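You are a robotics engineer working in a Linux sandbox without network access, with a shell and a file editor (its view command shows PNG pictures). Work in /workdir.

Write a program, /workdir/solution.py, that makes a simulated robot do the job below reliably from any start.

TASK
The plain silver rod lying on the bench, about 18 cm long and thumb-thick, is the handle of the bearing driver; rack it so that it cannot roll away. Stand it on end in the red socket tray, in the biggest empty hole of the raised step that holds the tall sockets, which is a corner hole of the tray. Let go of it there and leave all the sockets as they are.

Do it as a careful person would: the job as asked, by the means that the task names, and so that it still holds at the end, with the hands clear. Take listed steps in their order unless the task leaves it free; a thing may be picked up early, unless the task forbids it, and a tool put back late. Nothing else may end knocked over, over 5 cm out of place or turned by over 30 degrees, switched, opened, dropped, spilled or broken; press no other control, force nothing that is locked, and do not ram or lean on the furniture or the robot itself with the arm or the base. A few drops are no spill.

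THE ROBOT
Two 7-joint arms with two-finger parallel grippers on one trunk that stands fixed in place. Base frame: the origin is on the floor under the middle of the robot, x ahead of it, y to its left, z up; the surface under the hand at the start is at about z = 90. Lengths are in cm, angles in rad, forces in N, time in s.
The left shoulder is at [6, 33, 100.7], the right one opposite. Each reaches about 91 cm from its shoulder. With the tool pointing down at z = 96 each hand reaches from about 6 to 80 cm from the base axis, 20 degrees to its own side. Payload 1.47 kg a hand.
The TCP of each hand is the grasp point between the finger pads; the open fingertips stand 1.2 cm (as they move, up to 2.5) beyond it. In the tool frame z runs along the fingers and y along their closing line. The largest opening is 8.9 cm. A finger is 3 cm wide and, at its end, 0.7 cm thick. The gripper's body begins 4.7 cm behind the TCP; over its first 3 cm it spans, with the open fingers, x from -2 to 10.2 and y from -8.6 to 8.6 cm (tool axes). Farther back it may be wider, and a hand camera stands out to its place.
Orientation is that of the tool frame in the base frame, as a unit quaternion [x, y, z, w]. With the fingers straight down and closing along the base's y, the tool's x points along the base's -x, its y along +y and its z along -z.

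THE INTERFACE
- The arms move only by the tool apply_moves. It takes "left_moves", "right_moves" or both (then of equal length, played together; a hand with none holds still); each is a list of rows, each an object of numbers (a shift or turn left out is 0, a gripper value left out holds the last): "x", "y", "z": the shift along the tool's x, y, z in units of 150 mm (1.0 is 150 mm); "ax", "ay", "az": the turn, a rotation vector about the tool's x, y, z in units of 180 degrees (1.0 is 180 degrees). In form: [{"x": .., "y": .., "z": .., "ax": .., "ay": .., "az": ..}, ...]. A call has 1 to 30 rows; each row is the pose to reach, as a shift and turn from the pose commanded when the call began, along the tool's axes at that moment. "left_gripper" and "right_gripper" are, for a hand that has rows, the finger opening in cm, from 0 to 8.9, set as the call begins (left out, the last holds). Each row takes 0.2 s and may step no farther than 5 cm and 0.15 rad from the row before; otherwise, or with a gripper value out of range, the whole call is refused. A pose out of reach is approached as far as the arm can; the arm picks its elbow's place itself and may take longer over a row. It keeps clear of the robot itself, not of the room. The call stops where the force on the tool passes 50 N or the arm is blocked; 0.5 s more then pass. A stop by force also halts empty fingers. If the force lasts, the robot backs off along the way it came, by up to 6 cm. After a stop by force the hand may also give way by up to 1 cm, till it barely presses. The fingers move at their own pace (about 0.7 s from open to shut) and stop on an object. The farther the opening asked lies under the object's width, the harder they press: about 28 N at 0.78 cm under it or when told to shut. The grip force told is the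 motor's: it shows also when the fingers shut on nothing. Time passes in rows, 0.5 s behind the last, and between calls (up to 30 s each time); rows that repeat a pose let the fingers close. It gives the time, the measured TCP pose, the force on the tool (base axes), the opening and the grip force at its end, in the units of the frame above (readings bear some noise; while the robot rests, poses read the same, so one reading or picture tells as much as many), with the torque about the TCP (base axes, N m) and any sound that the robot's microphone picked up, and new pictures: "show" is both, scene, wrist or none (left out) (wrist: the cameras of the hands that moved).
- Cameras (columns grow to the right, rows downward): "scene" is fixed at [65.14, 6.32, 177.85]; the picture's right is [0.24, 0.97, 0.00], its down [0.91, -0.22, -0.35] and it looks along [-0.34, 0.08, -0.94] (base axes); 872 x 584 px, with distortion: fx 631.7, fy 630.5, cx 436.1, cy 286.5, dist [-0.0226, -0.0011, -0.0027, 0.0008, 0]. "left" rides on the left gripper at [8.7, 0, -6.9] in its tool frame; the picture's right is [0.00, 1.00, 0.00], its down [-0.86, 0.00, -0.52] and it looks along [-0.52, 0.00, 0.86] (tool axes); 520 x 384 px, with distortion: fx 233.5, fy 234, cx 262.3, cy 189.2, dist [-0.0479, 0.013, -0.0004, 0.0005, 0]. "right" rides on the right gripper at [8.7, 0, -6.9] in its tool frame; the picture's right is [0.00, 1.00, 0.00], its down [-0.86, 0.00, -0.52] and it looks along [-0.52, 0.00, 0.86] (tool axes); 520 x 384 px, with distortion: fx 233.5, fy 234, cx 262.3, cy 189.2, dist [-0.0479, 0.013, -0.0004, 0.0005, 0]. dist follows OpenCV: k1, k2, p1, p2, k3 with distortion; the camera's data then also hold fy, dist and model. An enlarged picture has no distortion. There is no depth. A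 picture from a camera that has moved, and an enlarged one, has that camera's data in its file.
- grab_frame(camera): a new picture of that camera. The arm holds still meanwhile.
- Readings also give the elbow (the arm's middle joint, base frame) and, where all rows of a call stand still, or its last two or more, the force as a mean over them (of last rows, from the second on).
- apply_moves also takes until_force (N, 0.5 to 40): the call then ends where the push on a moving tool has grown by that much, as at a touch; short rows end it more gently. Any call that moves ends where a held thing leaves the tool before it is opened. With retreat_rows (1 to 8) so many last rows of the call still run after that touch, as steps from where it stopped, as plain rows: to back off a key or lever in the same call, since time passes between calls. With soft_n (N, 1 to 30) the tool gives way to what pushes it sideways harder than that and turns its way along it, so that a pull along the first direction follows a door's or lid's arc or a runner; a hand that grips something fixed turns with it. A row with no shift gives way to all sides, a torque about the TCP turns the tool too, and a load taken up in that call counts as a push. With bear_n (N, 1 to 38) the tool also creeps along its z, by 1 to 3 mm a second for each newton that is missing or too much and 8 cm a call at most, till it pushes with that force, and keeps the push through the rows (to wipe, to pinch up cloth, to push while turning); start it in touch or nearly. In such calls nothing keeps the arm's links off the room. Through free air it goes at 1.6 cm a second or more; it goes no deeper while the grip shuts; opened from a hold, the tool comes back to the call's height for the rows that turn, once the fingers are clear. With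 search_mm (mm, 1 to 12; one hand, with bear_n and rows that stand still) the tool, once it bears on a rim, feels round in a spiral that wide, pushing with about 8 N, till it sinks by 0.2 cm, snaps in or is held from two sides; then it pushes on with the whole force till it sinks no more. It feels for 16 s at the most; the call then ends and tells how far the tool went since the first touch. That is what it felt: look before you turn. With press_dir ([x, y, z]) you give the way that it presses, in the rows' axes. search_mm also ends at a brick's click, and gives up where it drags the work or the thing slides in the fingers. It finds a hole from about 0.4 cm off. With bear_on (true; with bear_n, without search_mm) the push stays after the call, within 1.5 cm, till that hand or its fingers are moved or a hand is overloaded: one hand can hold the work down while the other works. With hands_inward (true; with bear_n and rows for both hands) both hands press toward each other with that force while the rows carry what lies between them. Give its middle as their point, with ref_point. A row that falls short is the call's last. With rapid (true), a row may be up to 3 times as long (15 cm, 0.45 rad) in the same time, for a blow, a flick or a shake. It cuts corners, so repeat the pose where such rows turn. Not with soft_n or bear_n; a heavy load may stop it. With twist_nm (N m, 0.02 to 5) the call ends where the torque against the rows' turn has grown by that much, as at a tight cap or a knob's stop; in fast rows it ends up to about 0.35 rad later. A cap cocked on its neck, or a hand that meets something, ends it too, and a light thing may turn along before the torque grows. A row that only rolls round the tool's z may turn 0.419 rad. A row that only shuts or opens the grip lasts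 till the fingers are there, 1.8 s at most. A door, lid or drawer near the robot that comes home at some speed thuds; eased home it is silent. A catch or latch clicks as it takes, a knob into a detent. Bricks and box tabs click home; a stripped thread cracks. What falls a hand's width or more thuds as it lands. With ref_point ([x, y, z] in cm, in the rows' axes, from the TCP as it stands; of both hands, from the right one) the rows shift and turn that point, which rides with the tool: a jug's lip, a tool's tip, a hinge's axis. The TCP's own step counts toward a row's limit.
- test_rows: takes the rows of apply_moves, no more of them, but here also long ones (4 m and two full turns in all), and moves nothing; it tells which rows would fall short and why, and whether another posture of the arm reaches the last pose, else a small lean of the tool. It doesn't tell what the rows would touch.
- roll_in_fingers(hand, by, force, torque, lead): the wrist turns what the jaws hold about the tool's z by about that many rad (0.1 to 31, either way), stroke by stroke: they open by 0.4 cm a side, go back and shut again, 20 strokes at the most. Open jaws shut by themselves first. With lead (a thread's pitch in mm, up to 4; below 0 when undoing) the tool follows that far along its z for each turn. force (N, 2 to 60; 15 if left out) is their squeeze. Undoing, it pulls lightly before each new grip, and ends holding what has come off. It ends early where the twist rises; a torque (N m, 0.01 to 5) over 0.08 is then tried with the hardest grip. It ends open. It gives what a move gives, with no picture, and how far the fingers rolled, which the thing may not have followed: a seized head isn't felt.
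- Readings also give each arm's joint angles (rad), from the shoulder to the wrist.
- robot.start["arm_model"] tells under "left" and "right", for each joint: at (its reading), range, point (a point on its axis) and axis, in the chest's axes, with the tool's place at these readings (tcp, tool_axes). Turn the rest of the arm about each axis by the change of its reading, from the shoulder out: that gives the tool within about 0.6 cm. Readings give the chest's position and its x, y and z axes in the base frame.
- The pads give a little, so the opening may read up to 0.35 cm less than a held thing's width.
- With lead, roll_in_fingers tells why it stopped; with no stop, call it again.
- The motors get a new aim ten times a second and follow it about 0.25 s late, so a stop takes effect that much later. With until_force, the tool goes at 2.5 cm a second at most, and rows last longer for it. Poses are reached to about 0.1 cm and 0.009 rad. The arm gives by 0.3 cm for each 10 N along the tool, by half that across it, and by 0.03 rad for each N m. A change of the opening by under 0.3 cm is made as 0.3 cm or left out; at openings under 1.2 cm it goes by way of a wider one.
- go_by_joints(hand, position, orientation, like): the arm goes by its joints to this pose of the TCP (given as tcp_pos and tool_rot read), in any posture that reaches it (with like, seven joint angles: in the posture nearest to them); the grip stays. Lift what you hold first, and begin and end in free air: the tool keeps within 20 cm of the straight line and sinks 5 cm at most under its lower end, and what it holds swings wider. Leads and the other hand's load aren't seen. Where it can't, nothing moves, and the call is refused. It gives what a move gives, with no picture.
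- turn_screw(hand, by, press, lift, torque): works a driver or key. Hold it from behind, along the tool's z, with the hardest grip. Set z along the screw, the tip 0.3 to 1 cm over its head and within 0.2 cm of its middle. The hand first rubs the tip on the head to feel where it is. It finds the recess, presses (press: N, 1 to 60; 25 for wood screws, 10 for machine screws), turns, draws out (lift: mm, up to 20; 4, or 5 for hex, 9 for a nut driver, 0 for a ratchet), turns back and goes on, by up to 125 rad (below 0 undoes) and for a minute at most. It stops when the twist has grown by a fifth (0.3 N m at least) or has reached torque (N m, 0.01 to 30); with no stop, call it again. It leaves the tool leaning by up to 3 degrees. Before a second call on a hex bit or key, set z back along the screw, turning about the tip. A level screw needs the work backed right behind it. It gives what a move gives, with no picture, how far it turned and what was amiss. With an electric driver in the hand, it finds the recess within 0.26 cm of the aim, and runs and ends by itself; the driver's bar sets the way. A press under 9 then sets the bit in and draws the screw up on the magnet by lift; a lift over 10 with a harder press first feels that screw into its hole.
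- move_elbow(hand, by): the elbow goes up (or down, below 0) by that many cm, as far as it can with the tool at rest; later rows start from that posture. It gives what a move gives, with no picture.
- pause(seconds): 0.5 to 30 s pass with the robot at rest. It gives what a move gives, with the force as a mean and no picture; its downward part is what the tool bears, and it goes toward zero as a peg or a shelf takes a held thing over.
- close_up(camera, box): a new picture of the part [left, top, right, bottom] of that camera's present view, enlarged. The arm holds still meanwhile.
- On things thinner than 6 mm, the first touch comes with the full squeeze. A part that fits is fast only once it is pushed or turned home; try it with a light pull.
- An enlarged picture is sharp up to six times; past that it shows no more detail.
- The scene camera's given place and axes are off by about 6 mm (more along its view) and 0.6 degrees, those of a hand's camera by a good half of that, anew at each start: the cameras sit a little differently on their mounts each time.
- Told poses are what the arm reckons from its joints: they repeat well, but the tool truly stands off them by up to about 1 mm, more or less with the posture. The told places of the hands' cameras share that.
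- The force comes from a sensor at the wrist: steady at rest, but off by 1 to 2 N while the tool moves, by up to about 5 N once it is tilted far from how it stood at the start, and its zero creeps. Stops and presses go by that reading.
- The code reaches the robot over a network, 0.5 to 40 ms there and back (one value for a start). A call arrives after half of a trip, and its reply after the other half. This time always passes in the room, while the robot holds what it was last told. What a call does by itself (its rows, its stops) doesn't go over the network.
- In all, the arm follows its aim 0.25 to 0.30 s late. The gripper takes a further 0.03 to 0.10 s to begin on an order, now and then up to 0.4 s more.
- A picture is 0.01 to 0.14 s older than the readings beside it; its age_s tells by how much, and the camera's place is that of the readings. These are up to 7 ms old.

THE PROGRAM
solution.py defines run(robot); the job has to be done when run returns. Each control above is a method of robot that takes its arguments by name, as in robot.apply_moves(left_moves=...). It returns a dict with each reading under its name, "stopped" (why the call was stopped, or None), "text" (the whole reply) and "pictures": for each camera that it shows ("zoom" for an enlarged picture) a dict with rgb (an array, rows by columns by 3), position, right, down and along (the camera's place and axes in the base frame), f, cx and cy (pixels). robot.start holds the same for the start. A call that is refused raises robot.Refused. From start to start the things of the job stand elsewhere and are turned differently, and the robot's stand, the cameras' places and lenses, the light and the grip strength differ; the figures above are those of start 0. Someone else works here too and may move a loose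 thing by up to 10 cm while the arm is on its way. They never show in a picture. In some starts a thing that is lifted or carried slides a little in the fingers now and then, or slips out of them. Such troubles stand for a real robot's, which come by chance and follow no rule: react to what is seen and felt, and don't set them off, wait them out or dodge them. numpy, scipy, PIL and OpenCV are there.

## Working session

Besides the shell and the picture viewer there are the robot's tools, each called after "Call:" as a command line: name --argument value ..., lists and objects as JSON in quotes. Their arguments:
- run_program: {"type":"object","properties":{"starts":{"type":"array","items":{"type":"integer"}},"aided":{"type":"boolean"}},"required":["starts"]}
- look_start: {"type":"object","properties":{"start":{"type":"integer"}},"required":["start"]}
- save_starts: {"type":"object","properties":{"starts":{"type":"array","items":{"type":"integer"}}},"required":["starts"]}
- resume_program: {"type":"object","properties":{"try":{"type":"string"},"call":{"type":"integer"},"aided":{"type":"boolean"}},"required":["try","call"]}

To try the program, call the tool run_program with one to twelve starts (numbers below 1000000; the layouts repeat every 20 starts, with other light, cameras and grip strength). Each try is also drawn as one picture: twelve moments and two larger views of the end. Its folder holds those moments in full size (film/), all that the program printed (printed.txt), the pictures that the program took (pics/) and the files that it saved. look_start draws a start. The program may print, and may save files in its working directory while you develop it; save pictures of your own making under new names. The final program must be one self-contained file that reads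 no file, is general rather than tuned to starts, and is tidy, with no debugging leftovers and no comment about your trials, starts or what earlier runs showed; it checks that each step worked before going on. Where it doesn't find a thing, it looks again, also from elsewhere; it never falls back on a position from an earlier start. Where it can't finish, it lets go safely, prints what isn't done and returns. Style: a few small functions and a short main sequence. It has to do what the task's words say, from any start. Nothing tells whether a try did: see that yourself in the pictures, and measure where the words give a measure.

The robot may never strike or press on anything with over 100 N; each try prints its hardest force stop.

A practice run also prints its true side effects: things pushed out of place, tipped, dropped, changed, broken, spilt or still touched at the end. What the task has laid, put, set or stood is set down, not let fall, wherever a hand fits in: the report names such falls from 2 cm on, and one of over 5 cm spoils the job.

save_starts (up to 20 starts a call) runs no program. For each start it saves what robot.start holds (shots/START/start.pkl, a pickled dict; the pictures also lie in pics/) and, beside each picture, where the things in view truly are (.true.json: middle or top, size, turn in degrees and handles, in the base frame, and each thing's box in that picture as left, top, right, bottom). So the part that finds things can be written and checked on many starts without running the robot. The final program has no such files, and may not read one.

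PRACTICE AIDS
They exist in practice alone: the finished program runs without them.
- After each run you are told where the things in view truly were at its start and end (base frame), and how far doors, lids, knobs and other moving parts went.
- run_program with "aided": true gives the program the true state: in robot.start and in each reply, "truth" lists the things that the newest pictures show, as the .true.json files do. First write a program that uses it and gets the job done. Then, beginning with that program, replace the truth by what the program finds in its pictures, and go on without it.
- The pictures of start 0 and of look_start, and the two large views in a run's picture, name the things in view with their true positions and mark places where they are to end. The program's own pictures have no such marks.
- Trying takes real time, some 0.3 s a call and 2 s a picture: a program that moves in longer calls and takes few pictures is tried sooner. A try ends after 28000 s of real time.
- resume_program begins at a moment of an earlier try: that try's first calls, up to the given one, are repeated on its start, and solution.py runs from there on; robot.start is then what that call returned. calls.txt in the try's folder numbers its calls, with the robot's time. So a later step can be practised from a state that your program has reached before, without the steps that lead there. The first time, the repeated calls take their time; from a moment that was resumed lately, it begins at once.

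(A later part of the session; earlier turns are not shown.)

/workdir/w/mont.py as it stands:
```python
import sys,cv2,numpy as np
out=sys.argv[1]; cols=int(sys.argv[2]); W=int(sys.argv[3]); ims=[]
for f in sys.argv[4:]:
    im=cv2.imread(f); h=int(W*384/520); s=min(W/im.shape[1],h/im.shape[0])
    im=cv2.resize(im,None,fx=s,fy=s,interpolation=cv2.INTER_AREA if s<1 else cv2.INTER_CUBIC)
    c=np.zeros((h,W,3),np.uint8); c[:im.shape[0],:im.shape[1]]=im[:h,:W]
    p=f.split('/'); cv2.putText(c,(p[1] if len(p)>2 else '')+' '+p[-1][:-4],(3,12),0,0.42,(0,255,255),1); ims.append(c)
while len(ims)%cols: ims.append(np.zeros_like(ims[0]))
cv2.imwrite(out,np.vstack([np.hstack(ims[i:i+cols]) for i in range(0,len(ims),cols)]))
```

View /workdir/w/m.png

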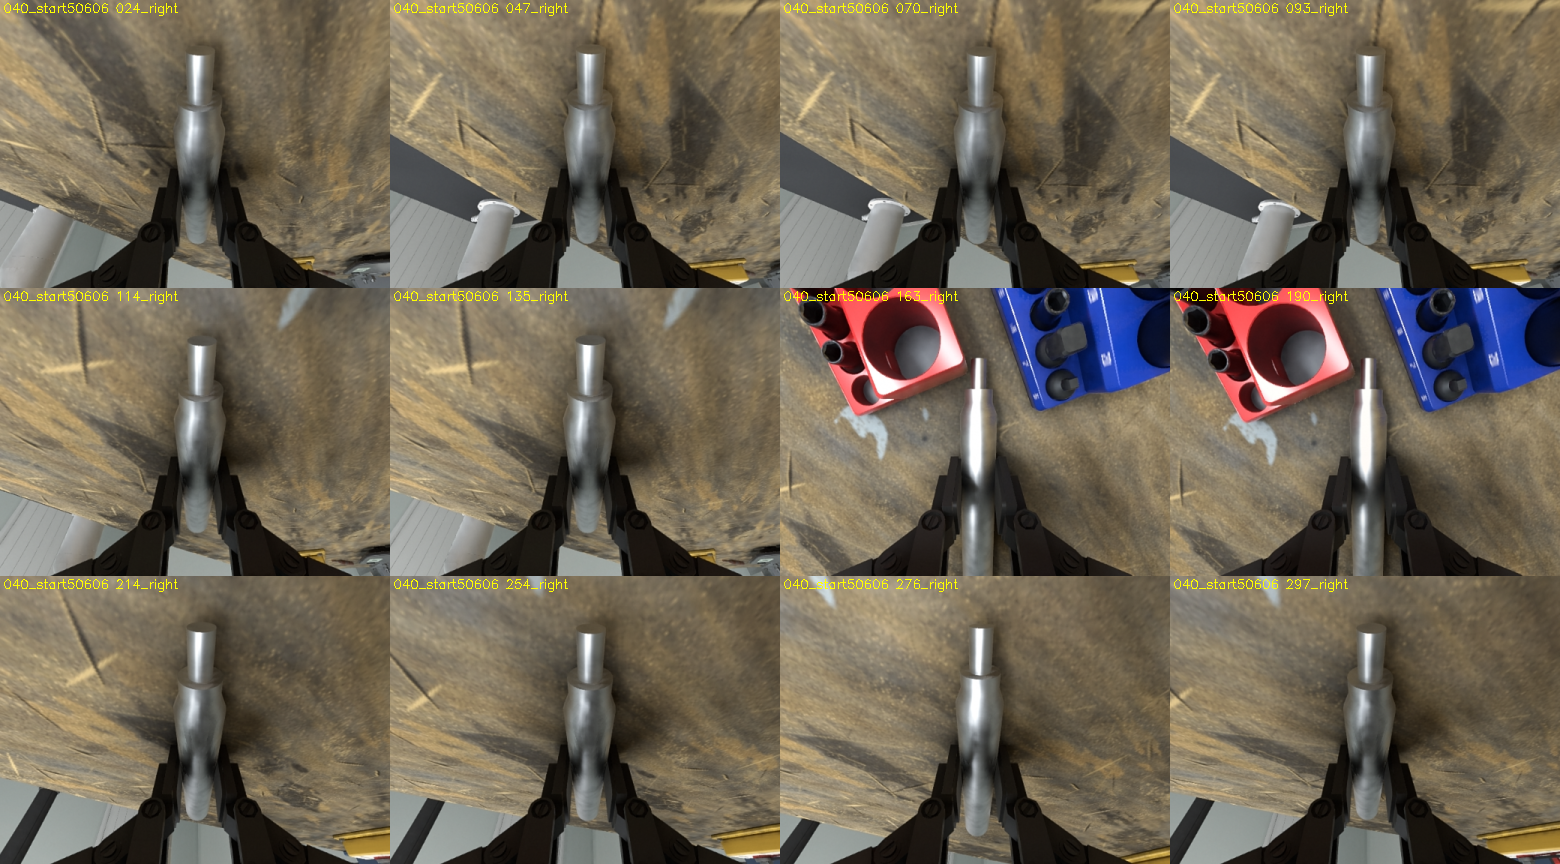

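Call:
run_program --starts '[61010,61111,61212,61313,61414,61515,61616,61717,61818,61919]'

```text
start 61010: the program ran to its end; ended at 74 s after 38 calls; force stops 0; side effects: none; picture: runs/041_start61010/film.png
truly, at the start (base frame, cm): driver handle middle [46.5, -22.8, 91.2], turned -5.0 degrees; red tray back row 1 hole top [72.7, 7.3, 90.4], turned -105.0 degrees; short socket middle [69.3, 9.4, 91.7], turned -111.0 degrees; short socket middle [69.9, 11.4, 91.7], turned -131.0 degrees; short socket middle [70.4, 13.4, 91.7], turned -107.0 degrees; short socket middle [71.0, 15.5, 91.7], turned -139.0 degrees; short socket middle [71.8, 17.6, 91.8], turned -35.0 degrees; short socket middle [72.5, 20.0, 91.8], turned -109.0 degrees; short socket middle [73.3, 22.6, 91.8], turned -105.0 degrees; short socket middle [74.1, 25.4, 91.8], turned -103.0 degrees; deep socket middle [76.9, 20.8, 93.5], turned -85.0 degrees; tester hex middle [55.2, -53.9, 95.0], turned to 0.0 degrees (shut 0.0, open 60.0)
truly, at the end (base frame, cm): driver handle middle [72.7, 7.2, 99.6], turned -25.0 degrees; red tray back row 1 hole top [72.7, 7.3, 90.4], turned -105.0 degrees; tester hex middle [55.2, -53.9, 95.0], turned to 0.0 degrees (shut 0.0, open 60.0); red peak pointer middle [59.8, -51.7, 94.6], turned to 0.0 degrees (shut 0.0, open 62.0)
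truly, parts that move: tester hex turns from 0 (shut) to 60 (open) degrees: 0 at the start, 0 to 0 on the way, 0 at the end; red peak pointer turns from 0 (shut) to 62 (open) degrees: 0 at the start, 0 to 0 on the way, 0 at the end
Done: the rod stands in the corner hole of the red tray.

start 61111: the program ran to its end; ended at 169 s after 103 calls; force stops 0; side effects: none; picture: runs/041_start61111/film.png
truly, at the start (base frame, cm): driver handle middle [52.8, -21.5, 91.2], turned -113.0 degrees; red tray back row 1 hole top [67.7, 12.3, 90.4], turned -105.0 degrees; short socket middle [64.3, 14.4, 91.7], turned -111.0 degrees; short socket middle [64.9, 16.4, 91.7], turned -131.0 degrees; short socket middle [65.4, 18.4, 91.7], turned -107.0 degrees; short socket middle [66.0, 20.5, 91.7], turned -139.0 degrees; short socket middle [66.8, 22.6, 91.8], turned -35.0 degrees; short socket middle [67.5, 25.0, 91.8], turned -109.0 degrees; short socket middle [68.3, 27.6, 91.8], turned -105.0 degrees; deep socket middle [71.9, 25.8, 93.5], turned -85.0 degrees; large drive adapter middle [74.3, 7.5, 92.2], turned -62.0 degrees; small drive adapter middle [73.7, 5.5, 91.7], turned -64.0 degrees; short socket middle [69.1, 30.4, 91.8], turned -103.0 degrees; short socket middle [75.1, 9.5, 91.7], turned -152.0 degrees; socket tray middle [70.4, 28.2, 91.9], turned -105.0 degrees; tester hex middle [50.3, -48.9, 95.0], turned to 0.0 degrees (shut 0.0, open 60.0)
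truly, at the end (base frame, cm): driver handle middle [67.7, 12.4, 99.6], turned 14.0 degrees; red tray back row 1 hole top [67.7, 12.3, 90.4], turned -105.0 degrees
truly, parts that move: tester hex turns from 0 (shut) to 60 (open) degrees: 0 at the start, 0 to 0 on the way, 0 at the end; red peak pointer turns from 0 (shut) to 62 (open) degrees: 0 at the start, 0 to 0 on the way, 0 at the end; parts scale tare button slides from 0 (shut) to 2 (open) mm: -0 at the start, -0 to -0 on the way, -0 at the end
Setback: the rod is no longer where it was seen.
Setting the rod down: the rod sits badly in the fingers.
Setting the rod down: the rod sits badly in the fingers.
Done: the rod stands in the corner hole of the red tray.

start 61212: the program ran to its end; ended at 108 s after 58 calls; force stops 0; side effects: none; picture: runs/041_start61212/film.png
truly, at the start (base frame, cm): driver handle middle [41.9, 7.3, 91.2], turned 99.0 degrees; red tray back row 1 hole top [72.7, 7.3, 90.4], turned -105.0 degrees; short socket middle [69.3, 9.4, 91.7], turned -111.0 degrees
truly, at the end (base frame, cm): driver handle middle [72.7, 7.2, 99.6], turned -17.0 degrees; red tray back row 1 hole top [72.7, 7.3, 90.4], turned -105.0 degrees
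truly, parts that move: tester hex turns from 0 (shut) to 60 (open) degrees: 0 at the start, 0 to 0 on the way, 0 at the end; red peak pointer turns from 0 (shut) to 62 (open) degrees: 0 at the start, 0 to 0 on the way, 0 at the end
Setback: the rod is no longer where it was seen.
Done: the rod stands in the corner hole of the red tray.

start 61313: the program ran to its end; ended at 134 s after 61 calls; force stops 0; side effects: none; picture: runs/041_start61313/film.png
truly, at the start (base frame, cm): driver handle middle [51.6, -15.6, 91.2], turned -158.0 degrees; red tray back row 1 hole top [67.7, 2.3, 90.4], turned -105.0 degrees; short socket middle [64.3, 4.4, 91.7], turned -111.0 degrees; short socket middle [64.9, 6.4, 91.7], turned -131.0 degrees; short socket middle [65.4, 8.4, 91.7], turned -107.0 degrees; short socket middle [66.0, 10.5, 91.7], turned -139.0 degrees; short socket middle [66.8, 12.6, 91.8], turned -35.0 degrees; short socket middle [67.5, 15.0, 91.8], turned -109.0 degrees; short socket middle [68.3, 17.6, 91.8], turned -105.0 degrees; short socket middle [69.1, 20.4, 91.8], turned -103.0 degrees; deep socket middle [71.9, 15.8, 93.5], turned -85.0 degrees
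truly, at the end (base frame, cm): driver handle middle [67.8, 2.3, 99.6], turned -33.0 degrees; red tray back row 1 hole top [67.7, 2.3, 90.4], turned -105.0 degrees; tester hex middle [50.2, -58.9, 95.0], turned to 0.0 degrees (shut 0.0, open 60.0); red peak pointer middle [54.8, -56.7, 94.6], turned to 0.0 degrees (shut 0.0, open 62.0)
truly, parts that move: tester hex turns from 0 (shut) to 60 (open) degrees: 0 at the start, 0 to 0 on the way, 0 at the end; red peak pointer turns from 0 (shut) to 62 (open) degrees: 0 at the start, 0 to 0 on the way, 0 at the end
Setback: the rod is no longer where it was seen.
Done: the rod stands in the corner hole of the red tray.

start 61414: the program ran to its end; ended at 199 s after 124 calls; force stops 0; side effects: none; picture: runs/041_start61414/film.png
truly, at the start (base frame, cm): driver handle middle [42.4, -17.3, 91.2], turned 110.0 degrees; red tray back row 1 hole top [62.7, 7.3, 90.4], turned -105.0 degrees; short socket middle [59.3, 9.4, 91.7], turned -111.0 degrees; short socket middle [59.9, 11.4, 91.7], turned -131.0 degrees; short socket middle [60.4, 13.4, 91.7], turned -107.0 degrees; short socket middle [61.0, 15.5, 91.7], turned -139.0 degrees; short socket middle [61.8, 17.6, 91.8], turned -35.0 degrees; short socket middle [62.5, 20.0, 91.8], turned -109.0 degrees; short socket middle [63.3, 22.6, 91.8], turned -105.0 degrees; deep socket middle [66.9, 20.8, 93.5], turned -85.0 degrees; short socket middle [64.1, 25.4, 91.8], turned -103.0 degrees; socket tray middle [65.4, 23.2, 91.9], turned -105.0 degrees; deep socket middle [67.8, 23.5, 93.5], turned -113.0 degrees; large drive adapter middle [69.3, 2.5, 92.2], turned -62.0 degrees; deep socket middle [68.7, 26.2, 93.5], turned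 -83.0 degrees; small drive adapter middle [68.7, 0.5, 91.7], turned -64.0 degrees
truly, at the end (base frame, cm): driver handle middle [62.7, 7.3, 99.6], turned -11.0 degrees; red tray back row 1 hole top [62.7, 7.3, 90.4], turned -105.0 degrees; tester hex middle [45.2, -53.9, 95.0], turned to 0.0 degrees (shut 0.0, open 60.0); red peak pointer middle [49.8, -51.7, 94.6], turned to 0.0 degrees (shut 0.0, open 62.0)
truly, parts that move: tester hex turns from 0 (shut) to 60 (open) degrees: 0 at the start, 0 to 0 on the way, 0 at the end; red peak pointer turns from 0 (shut) to 62 (open) degrees: 0 at the start, 0 to 0 on the way, 0 at the end
Setback: stopped in row 9 (right hand): the held thing left the tool; the commanded pose is now the measured one.
Setback: stopped in row 17 (right hand): the held thing left the tool; the commanded pose is now the measured one.
Setting the rod down: the rod sits badly in the fingers.
Setting the rod down: the rod sits badly in the fingers.
Done: the rod stands in the corner hole of the red tray.

start 61515: the program ran to its end; ended at 130 s after 72 calls; force stops 0; side effects: none; picture: runs/041_start61515/film.png
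truly, at the start (base frame, cm): driver handle middle [55.1, -22.9, 91.2], turned -42.0 degrees; red tray back row 1 hole top [67.7, 2.3, 90.4], turned -105.0 degrees; short socket middle [64.3, 4.4, 91.7], turned -111.0 degrees; short socket middle [64.9, 6.4, 91.7], turned -131.0 degrees; short socket middle [65.4, 8.4, 91.7], turned -107.0 degrees; short socket middle [66.0, 10.5, 91.7], turned -139.0 degrees; short socket middle [66.8, 12.6, 91.8], turned -35.0 degrees; short socket middle [67.5, 15.0, 91.8], turned -109.0 degrees; short socket middle [68.3, 17.6, 91.8], turned -105.0 degrees; deep socket middle [71.9, 15.8, 93.5], turned -85.0 degrees
truly, at the end (base frame, cm): driver handle middle [67.7, 2.3, 99.6], turned -72.0 degrees; red tray back row 1 hole top [67.7, 2.3, 90.4], turned -105.0 degrees; tester hex middle [50.2, -58.9, 95.0], turned to 0.0 degrees (shut 0.0, open 60.0); red peak pointer middle [54.8, -56.7, 94.6], turned to 0.0 degrees (shut 0.0, open 62.0)
truly, parts that move: tester hex turns from 0 (shut) to 60 (open) degrees: 0 at the start, 0 to 0 on the way, 0 at the end; red peak pointer turns from 0 (shut) to 62 (open) degrees: 0 at the start, 0 to 0 on the way, 0 at the end
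Setback: the rod is no longer where it was seen.
Done: the rod stands in the corner hole of the red tray.

start 61616: the program ran to its end; ended at 269 s after 170 calls; force stops 0; side effects: none; picture: runs/041_start61616/film.png
truly, at the start (base frame, cm): driver handle middle [35.2, -30.4, 91.2], turned -139.0 degrees; red tray back row 1 hole top [62.7, 7.3, 90.4], turned -105.0 degrees; short socket middle [59.3, 9.4, 91.7], turned -111.0 degrees; short socket middle [59.9, 11.4, 91.7], turned -131.0 degrees; short socket middle [60.4, 13.4, 91.7], turned -107.0 degrees; short socket middle [61.0, 15.5, 91.7], turned -139.0 degrees; short socket middle [61.8, 17.6, 91.8], turned -35.0 degrees; short socket middle [62.5, 20.0, 91.8], turned -109.0 degrees; tester hex middle [45.3, -53.8, 95.0], turned to 0.0 degrees (shut 0.0, open 60.0); short socket middle [63.3, 22.6, 91.8], turned -105.0 degrees; red peak pointer middle [49.8, -51.7, 94.6], turned to 0.0 degrees (shut 0.0, open 62.0); deep socket middle [66.9, 20.8, 93.5], turned -85.0 degrees; large drive adapter middle [69.3, 2.6, 92.2], turned -62.0 degrees; small drive adapter middle [68.7, 0.5, 91.7], turned -64.0 degrees; short socket middle [64.1, 25.4, 91.8], turned -103.0 degrees; short socket middle [70.1, 4.5, 91.7], turned -152.0 degrees
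truly, at the end (base frame, cm): driver handle middle [62.8, 7.3, 99.6], turned -17.0 degrees; red tray back row 1 hole top [62.7, 7.3, 90.4], turned -105.0 degrees; tester hex middle [45.3, -53.8, 95.0], turned to 0.0 degrees (shut 0.0, open 60.0); red peak pointer middle [49.8, -51.7, 94.6], turned to 0.0 degrees (shut 0.0, open 62.0)
truly, parts that move: tester hex turns from 0 (shut) to 60 (open) degrees: 0 at the start, 0 to 0 on the way, 0 at the end; red peak pointer turns from 0 (shut) to 62 (open) degrees: 0 at the start, 0 to 0 on the way, 0 at the end; parts scale tare button slides from 0 (shut) to 2 (open) mm: -0 at the start, -0 to -0 on the way, -0 at the end
Setback: the rod is no longer where it was seen.
Setback: stopped in row 9 (right hand): the held thing left the tool; the commanded pose is now the measured one.
Setback: stopped in row 14 (right hand): the held thing left the tool; the commanded pose is now the measured one.
Setback: stopped in row 4 (right hand): the held thing left the tool; the commanded pose is now the measured one.
Setback: stopped in row 7 (right hand): the held thing left the tool; the commanded pose is now the measured one.
Setting the rod down: the rod sits badly in the fingers.
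Done: the rod stands in the corner hole of the red tray.

start 61717: the program ran to its end; ended at 82 s after 40 calls; force stops 0; side effects: none; picture: runs/041_start61717/film.png
truly, at the start (base frame, cm): driver handle middle [46.4, 15.9, 91.2], turned -131.0 degrees; red tray back row 1 hole top [72.7, 12.3, 90.4], turned -105.0 degrees; short socket middle [71.0, 20.5, 91.7], turned -139.0 degrees; short socket middle [70.4, 18.4, 91.7], turned -107.0 degrees; short socket middle [71.8, 22.6, 91.8], turned -35.0 degrees; short socket middle [69.9, 16.4, 91.7], turned -131.0 degrees; short socket middle [72.5, 25.0, 91.8], turned -109.0 degrees; short socket middle [69.3, 14.4, 91.7], turned -111.0 degrees
truly, at the end (base frame, cm): driver handle middle [72.4, 12.3, 99.6], turned 2.0 degrees; red tray back row 1 hole top [72.7, 12.3, 90.4], turned -105.0 degrees; tester hex middle [55.3, -48.9, 95.0], turned to 0.0 degrees (shut 0.0, open 60.0); red peak pointer middle [59.8, -46.7, 94.6], turned to 0.0 degrees (shut 0.0, open 62.0)
truly, parts that move: tester hex turns from 0 (shut) to 60 (open) degrees: 0 at the start, 0 to 0 on the way, 0 at the end; red peak pointer turns from 0 (shut) to 62 (open) degrees: 0 at the start, 0 to 0 on the way, 0 at the end
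Done: the rod stands in the corner hole of the red tray.

start 61818: the program ran to its end; ended at 142 s after 81 calls; force stops 0; side effects: none; picture: runs/041_start61818/film.png
truly, at the start (base frame, cm): driver handle middle [40.6, -12.2, 91.2], turned 66.0 degrees; red tray back row 1 hole top [67.7, 2.3, 90.4], turned -105.0 degrees; short socket middle [64.3, 4.4, 91.7], turned -111.0 degrees; short socket middle [64.9, 6.4, 91.7], turned -131.0 degrees; short socket middle [65.4, 8.4, 91.7], turned -107.0 degrees; short socket middle [66.0, 10.5, 91.7], turned -139.0 degrees; short socket middle [66.8, 12.6, 91.8], turned -35.0 degrees; short socket middle [67.5, 15.0, 91.8], turned -109.0 degrees; short socket middle [68.3, 17.6, 91.8], turned -105.0 degrees; short socket middle [69.1, 20.4, 91.8], turned -103.0 degrees; deep socket middle [71.9, 15.8, 93.5], turned -85.0 degrees; socket tray middle [70.4, 18.2, 91.9], turned -105.0 degrees; deep socket middle [72.8, 18.5, 93.5], turned -113.0 degrees; deep socket middle [73.7, 21.2, 93.5], turned -83.0 degrees; deep socket middle [74.4, 23.6, 93.5], turned 65.0 degrees
truly, at the end (base frame, cm): driver handle middle [67.7, 2.3, 99.6], turned -17.0 degrees; red tray back row 1 hole top [67.7, 2.3, 90.4], turned -105.0 degrees
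truly, parts that move: tester hex turns from 0 (shut) to 60 (open) degrees: 0 at the start, 0 to 0 on the way, 0 at the end; red peak pointer turns from 0 (shut) to 62 (open) degrees: 0 at the start, 0 to 0 on the way, 0 at the end
Setback: stopped in row 5 (right hand): the held thing left the tool; the commanded pose is now the measured one.
Setback: stopped in row 5 (right hand): the held thing left the tool; the commanded pose is now the measured one.
Done: the rod stands in the corner hole of the red tray.

start 61919: the program ran to its end; ended at 452 s after 302 calls; force stops 0; side effects: none; picture: runs/041_start61919/film.png
truly, at the start (base frame, cm): driver handle middle [50.8, 3.4, 91.2], turned 6.0 degrees; red tray back row 1 hole top [72.7, 7.3, 90.4], turned -105.0 degrees; short socket middle [69.3, 9.4, 91.7], turned -111.0 degrees; short socket middle [69.9, 11.4, 91.7], turned -131.0 degrees; short socket middle [70.4, 13.4, 91.7], turned -107.0 degrees; short socket middle [71.0, 15.5, 91.7], turned -139.0 degrees; short socket middle [71.8, 17.6, 91.8], turned -35.0 degrees; short socket middle [72.5, 20.0, 91.8], turned -109.0 degrees; short socket middle [73.3, 22.6, 91.8], turned -105.0 degrees
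truly, at the end (base frame, cm): driver handle middle [72.8, 7.2, 99.6], turned 5.0 degrees; tester hex middle [55.2, -53.9, 95.0], turned to 0.0 degrees (shut 0.0, open 60.0); red peak pointer middle [59.8, -51.7, 94.6], turned to 0.0 degrees (shut 0.0, open 62.0)
truly, parts that move: tester hex turns from 0 (shut) to 60 (open) degrees: 0 at the start, 0 to 0 on the way, 0 at the end; red peak pointer turns from 0 (shut) to 62 (open) degrees: 0 at the start, 0 to 0 on the way, 0 at the end
Setback: stopped in row 5 (left hand): the held thing left the tool; the commanded pose is now the measured one.
Setback: stopped in row 6 (left hand): the held thing left the tool; the commanded pose is now the measured one.
Setback: stopped in row 9 (right hand): the held thing left the tool; the commanded pose is now the measured one.
Setback: stopped in row 5 (right hand): the held thing left the tool; the commanded pose is now the measured one.
Setback: the rod cannot be stood up from this grip.
Setback: the rod is no longer where it was seen.
Setback: stopped in row 5 (right hand): the held thing left the tool; the commanded pose is now the measured one.
Setback: stopped in row 5 (right hand): the held thing left the tool; the commanded pose is now the measured one.
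Setback: the rod cannot be stood up from this grip.
Setback: stopped in row 5 (right hand): the held thing left the tool; the commanded pose is now the measured one.
Setback: stopped in row 9 (right hand): the held thing left the tool; the commanded pose is now the measured one.
Setback: the rod cannot be stood up from this grip.
Done: the rod stands in the corner hole of the red tray.
```

View /workdir/runs/041_start61919/film.png

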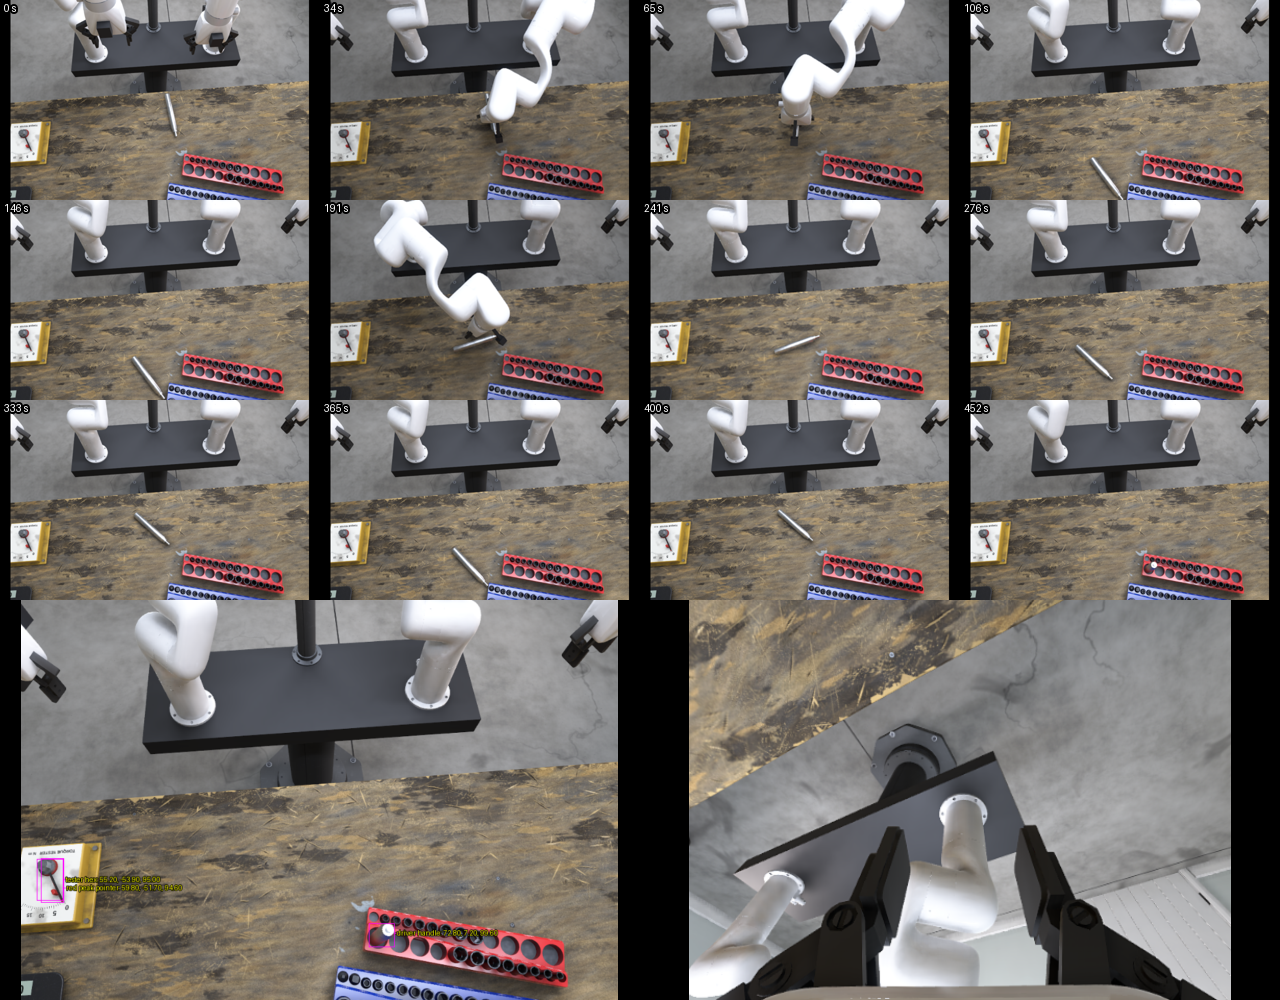

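```bash
cd /workdir && F=""; for d in runs/040_* runs/041_*; do F="$F $(ls $d/pics/*_left.png $d/pics/*_right.png | awk -F/ '{print $NF" "$0}' | sort | tail -1 | cut -d' ' -f2)"; done; python w/mont.py w/m.png 5 340 $F
for d in runs/040_* runs/041_*; do echo "$(basename $d) drops $(grep -c 'held thing left' $d/printed.txt) slides $(grep -c 'Setting the rod down' $d/printed.txt) $(tail -1 $d/printed.txt | cut -c1-4)"; done
```

```text
040_start50000 drops 0 slides 1 Done
040_start50101 drops 1 slides 0 Done
040_start50202 drops 0 slides 0 Done
040_start50303 drops 1 slides 0 Done
040_start50404 drops 0 slides 0 Done
040_start50505 drops 0 slides 1 Done
040_start50606 drops 11 slides 0 Done
040_start50707 drops 0 slides 0 Done
040_start50808 drops 1 slides 0 Done
040_start50909 drops 0 slides 0 Done
041_start61010 drops 0 slides 0 Done
041_start61111 drops 0 slides 2 Done
041_start61212 drops 0 slides 0 Done
041_start61313 drops 0 slides 0 Done
041_start61414 drops 2 slides 2 Done
041_start61515 drops 0 slides 0 Done
041_start61616 drops 4 slides 1 Done
041_start61717 drops 0 slides 0 Done
041_start61818 drops 2 slides 0 Done
041_start61919 drops 8 slides 0 Done
```

View /workdir/w/m.png

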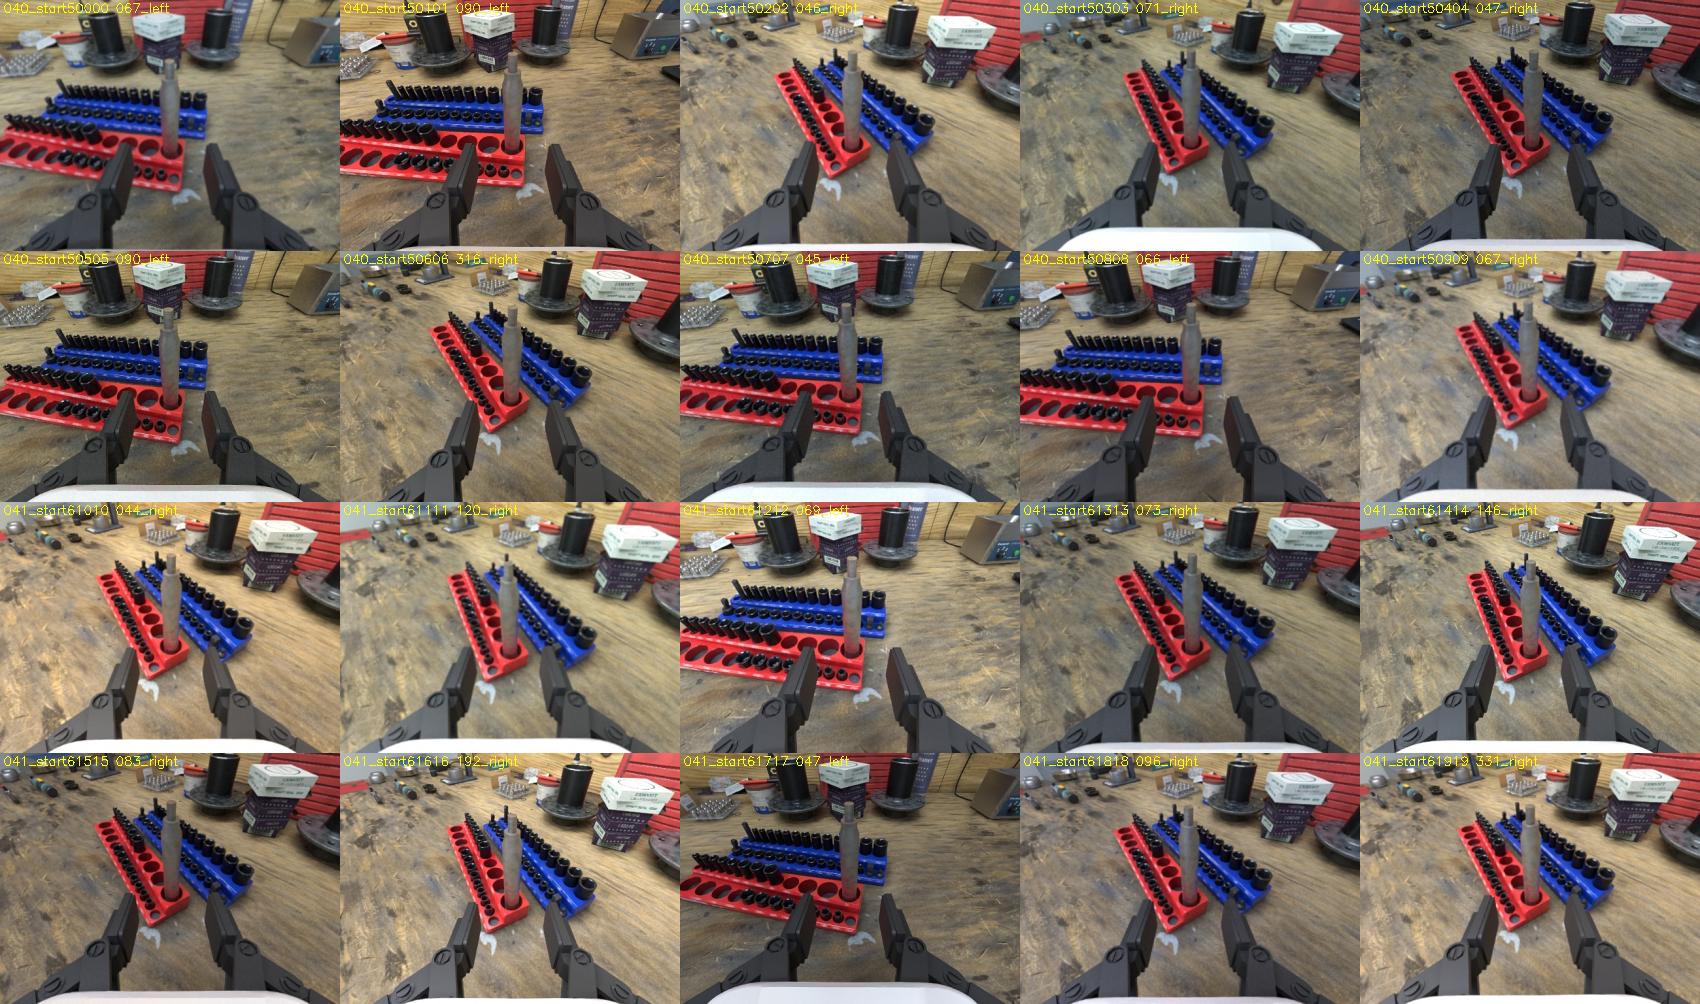

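```bash
cd /workdir && cmp solution.py runs/041_start61919/solution.py && cmp solution.py runs/040_start50000/solution.py && echo "same as tested"; grep -nE "open\(|pickle|truth|imwrite|np\.load|sleep" solution.py; echo "--- comments"; grep -n "#" solution.py | cut -c1-150
```

```text
same as tested
--- comments
23:CELL = 0.3  # pixel size of the plan views in which things are searched
25:ROD_PROFILE = np.array([[-9.2, 1.19], [5.5, 1.19], [7.34, 0.845], [7.34, 0.47], [9.2, 0.47]])  # x, radius
28:TRAY_HOLES = np.array([  # the empty ones: x, y, z, radius
42:# ---------------------------------------------------------------- geometry
79:    pitch = max(rise - np.arctan2(held[2, 0], held[0, 0]), -0.45)  # any less, and the gripper's body hangs too low
83:# ---------------------------------------------------------------- seeing
254:# ---------------------------------------------------------------- moving
261:        self.seat = None  # the rod's pose in the hand as it was taken
262:        self.held = None  # and as it was last seen
350:# ---------------------------------------------------------------- the job
617:        if off_hole(rod[:3, 3], tray) < 2.5:  # the hole is the only place to stand that near
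```

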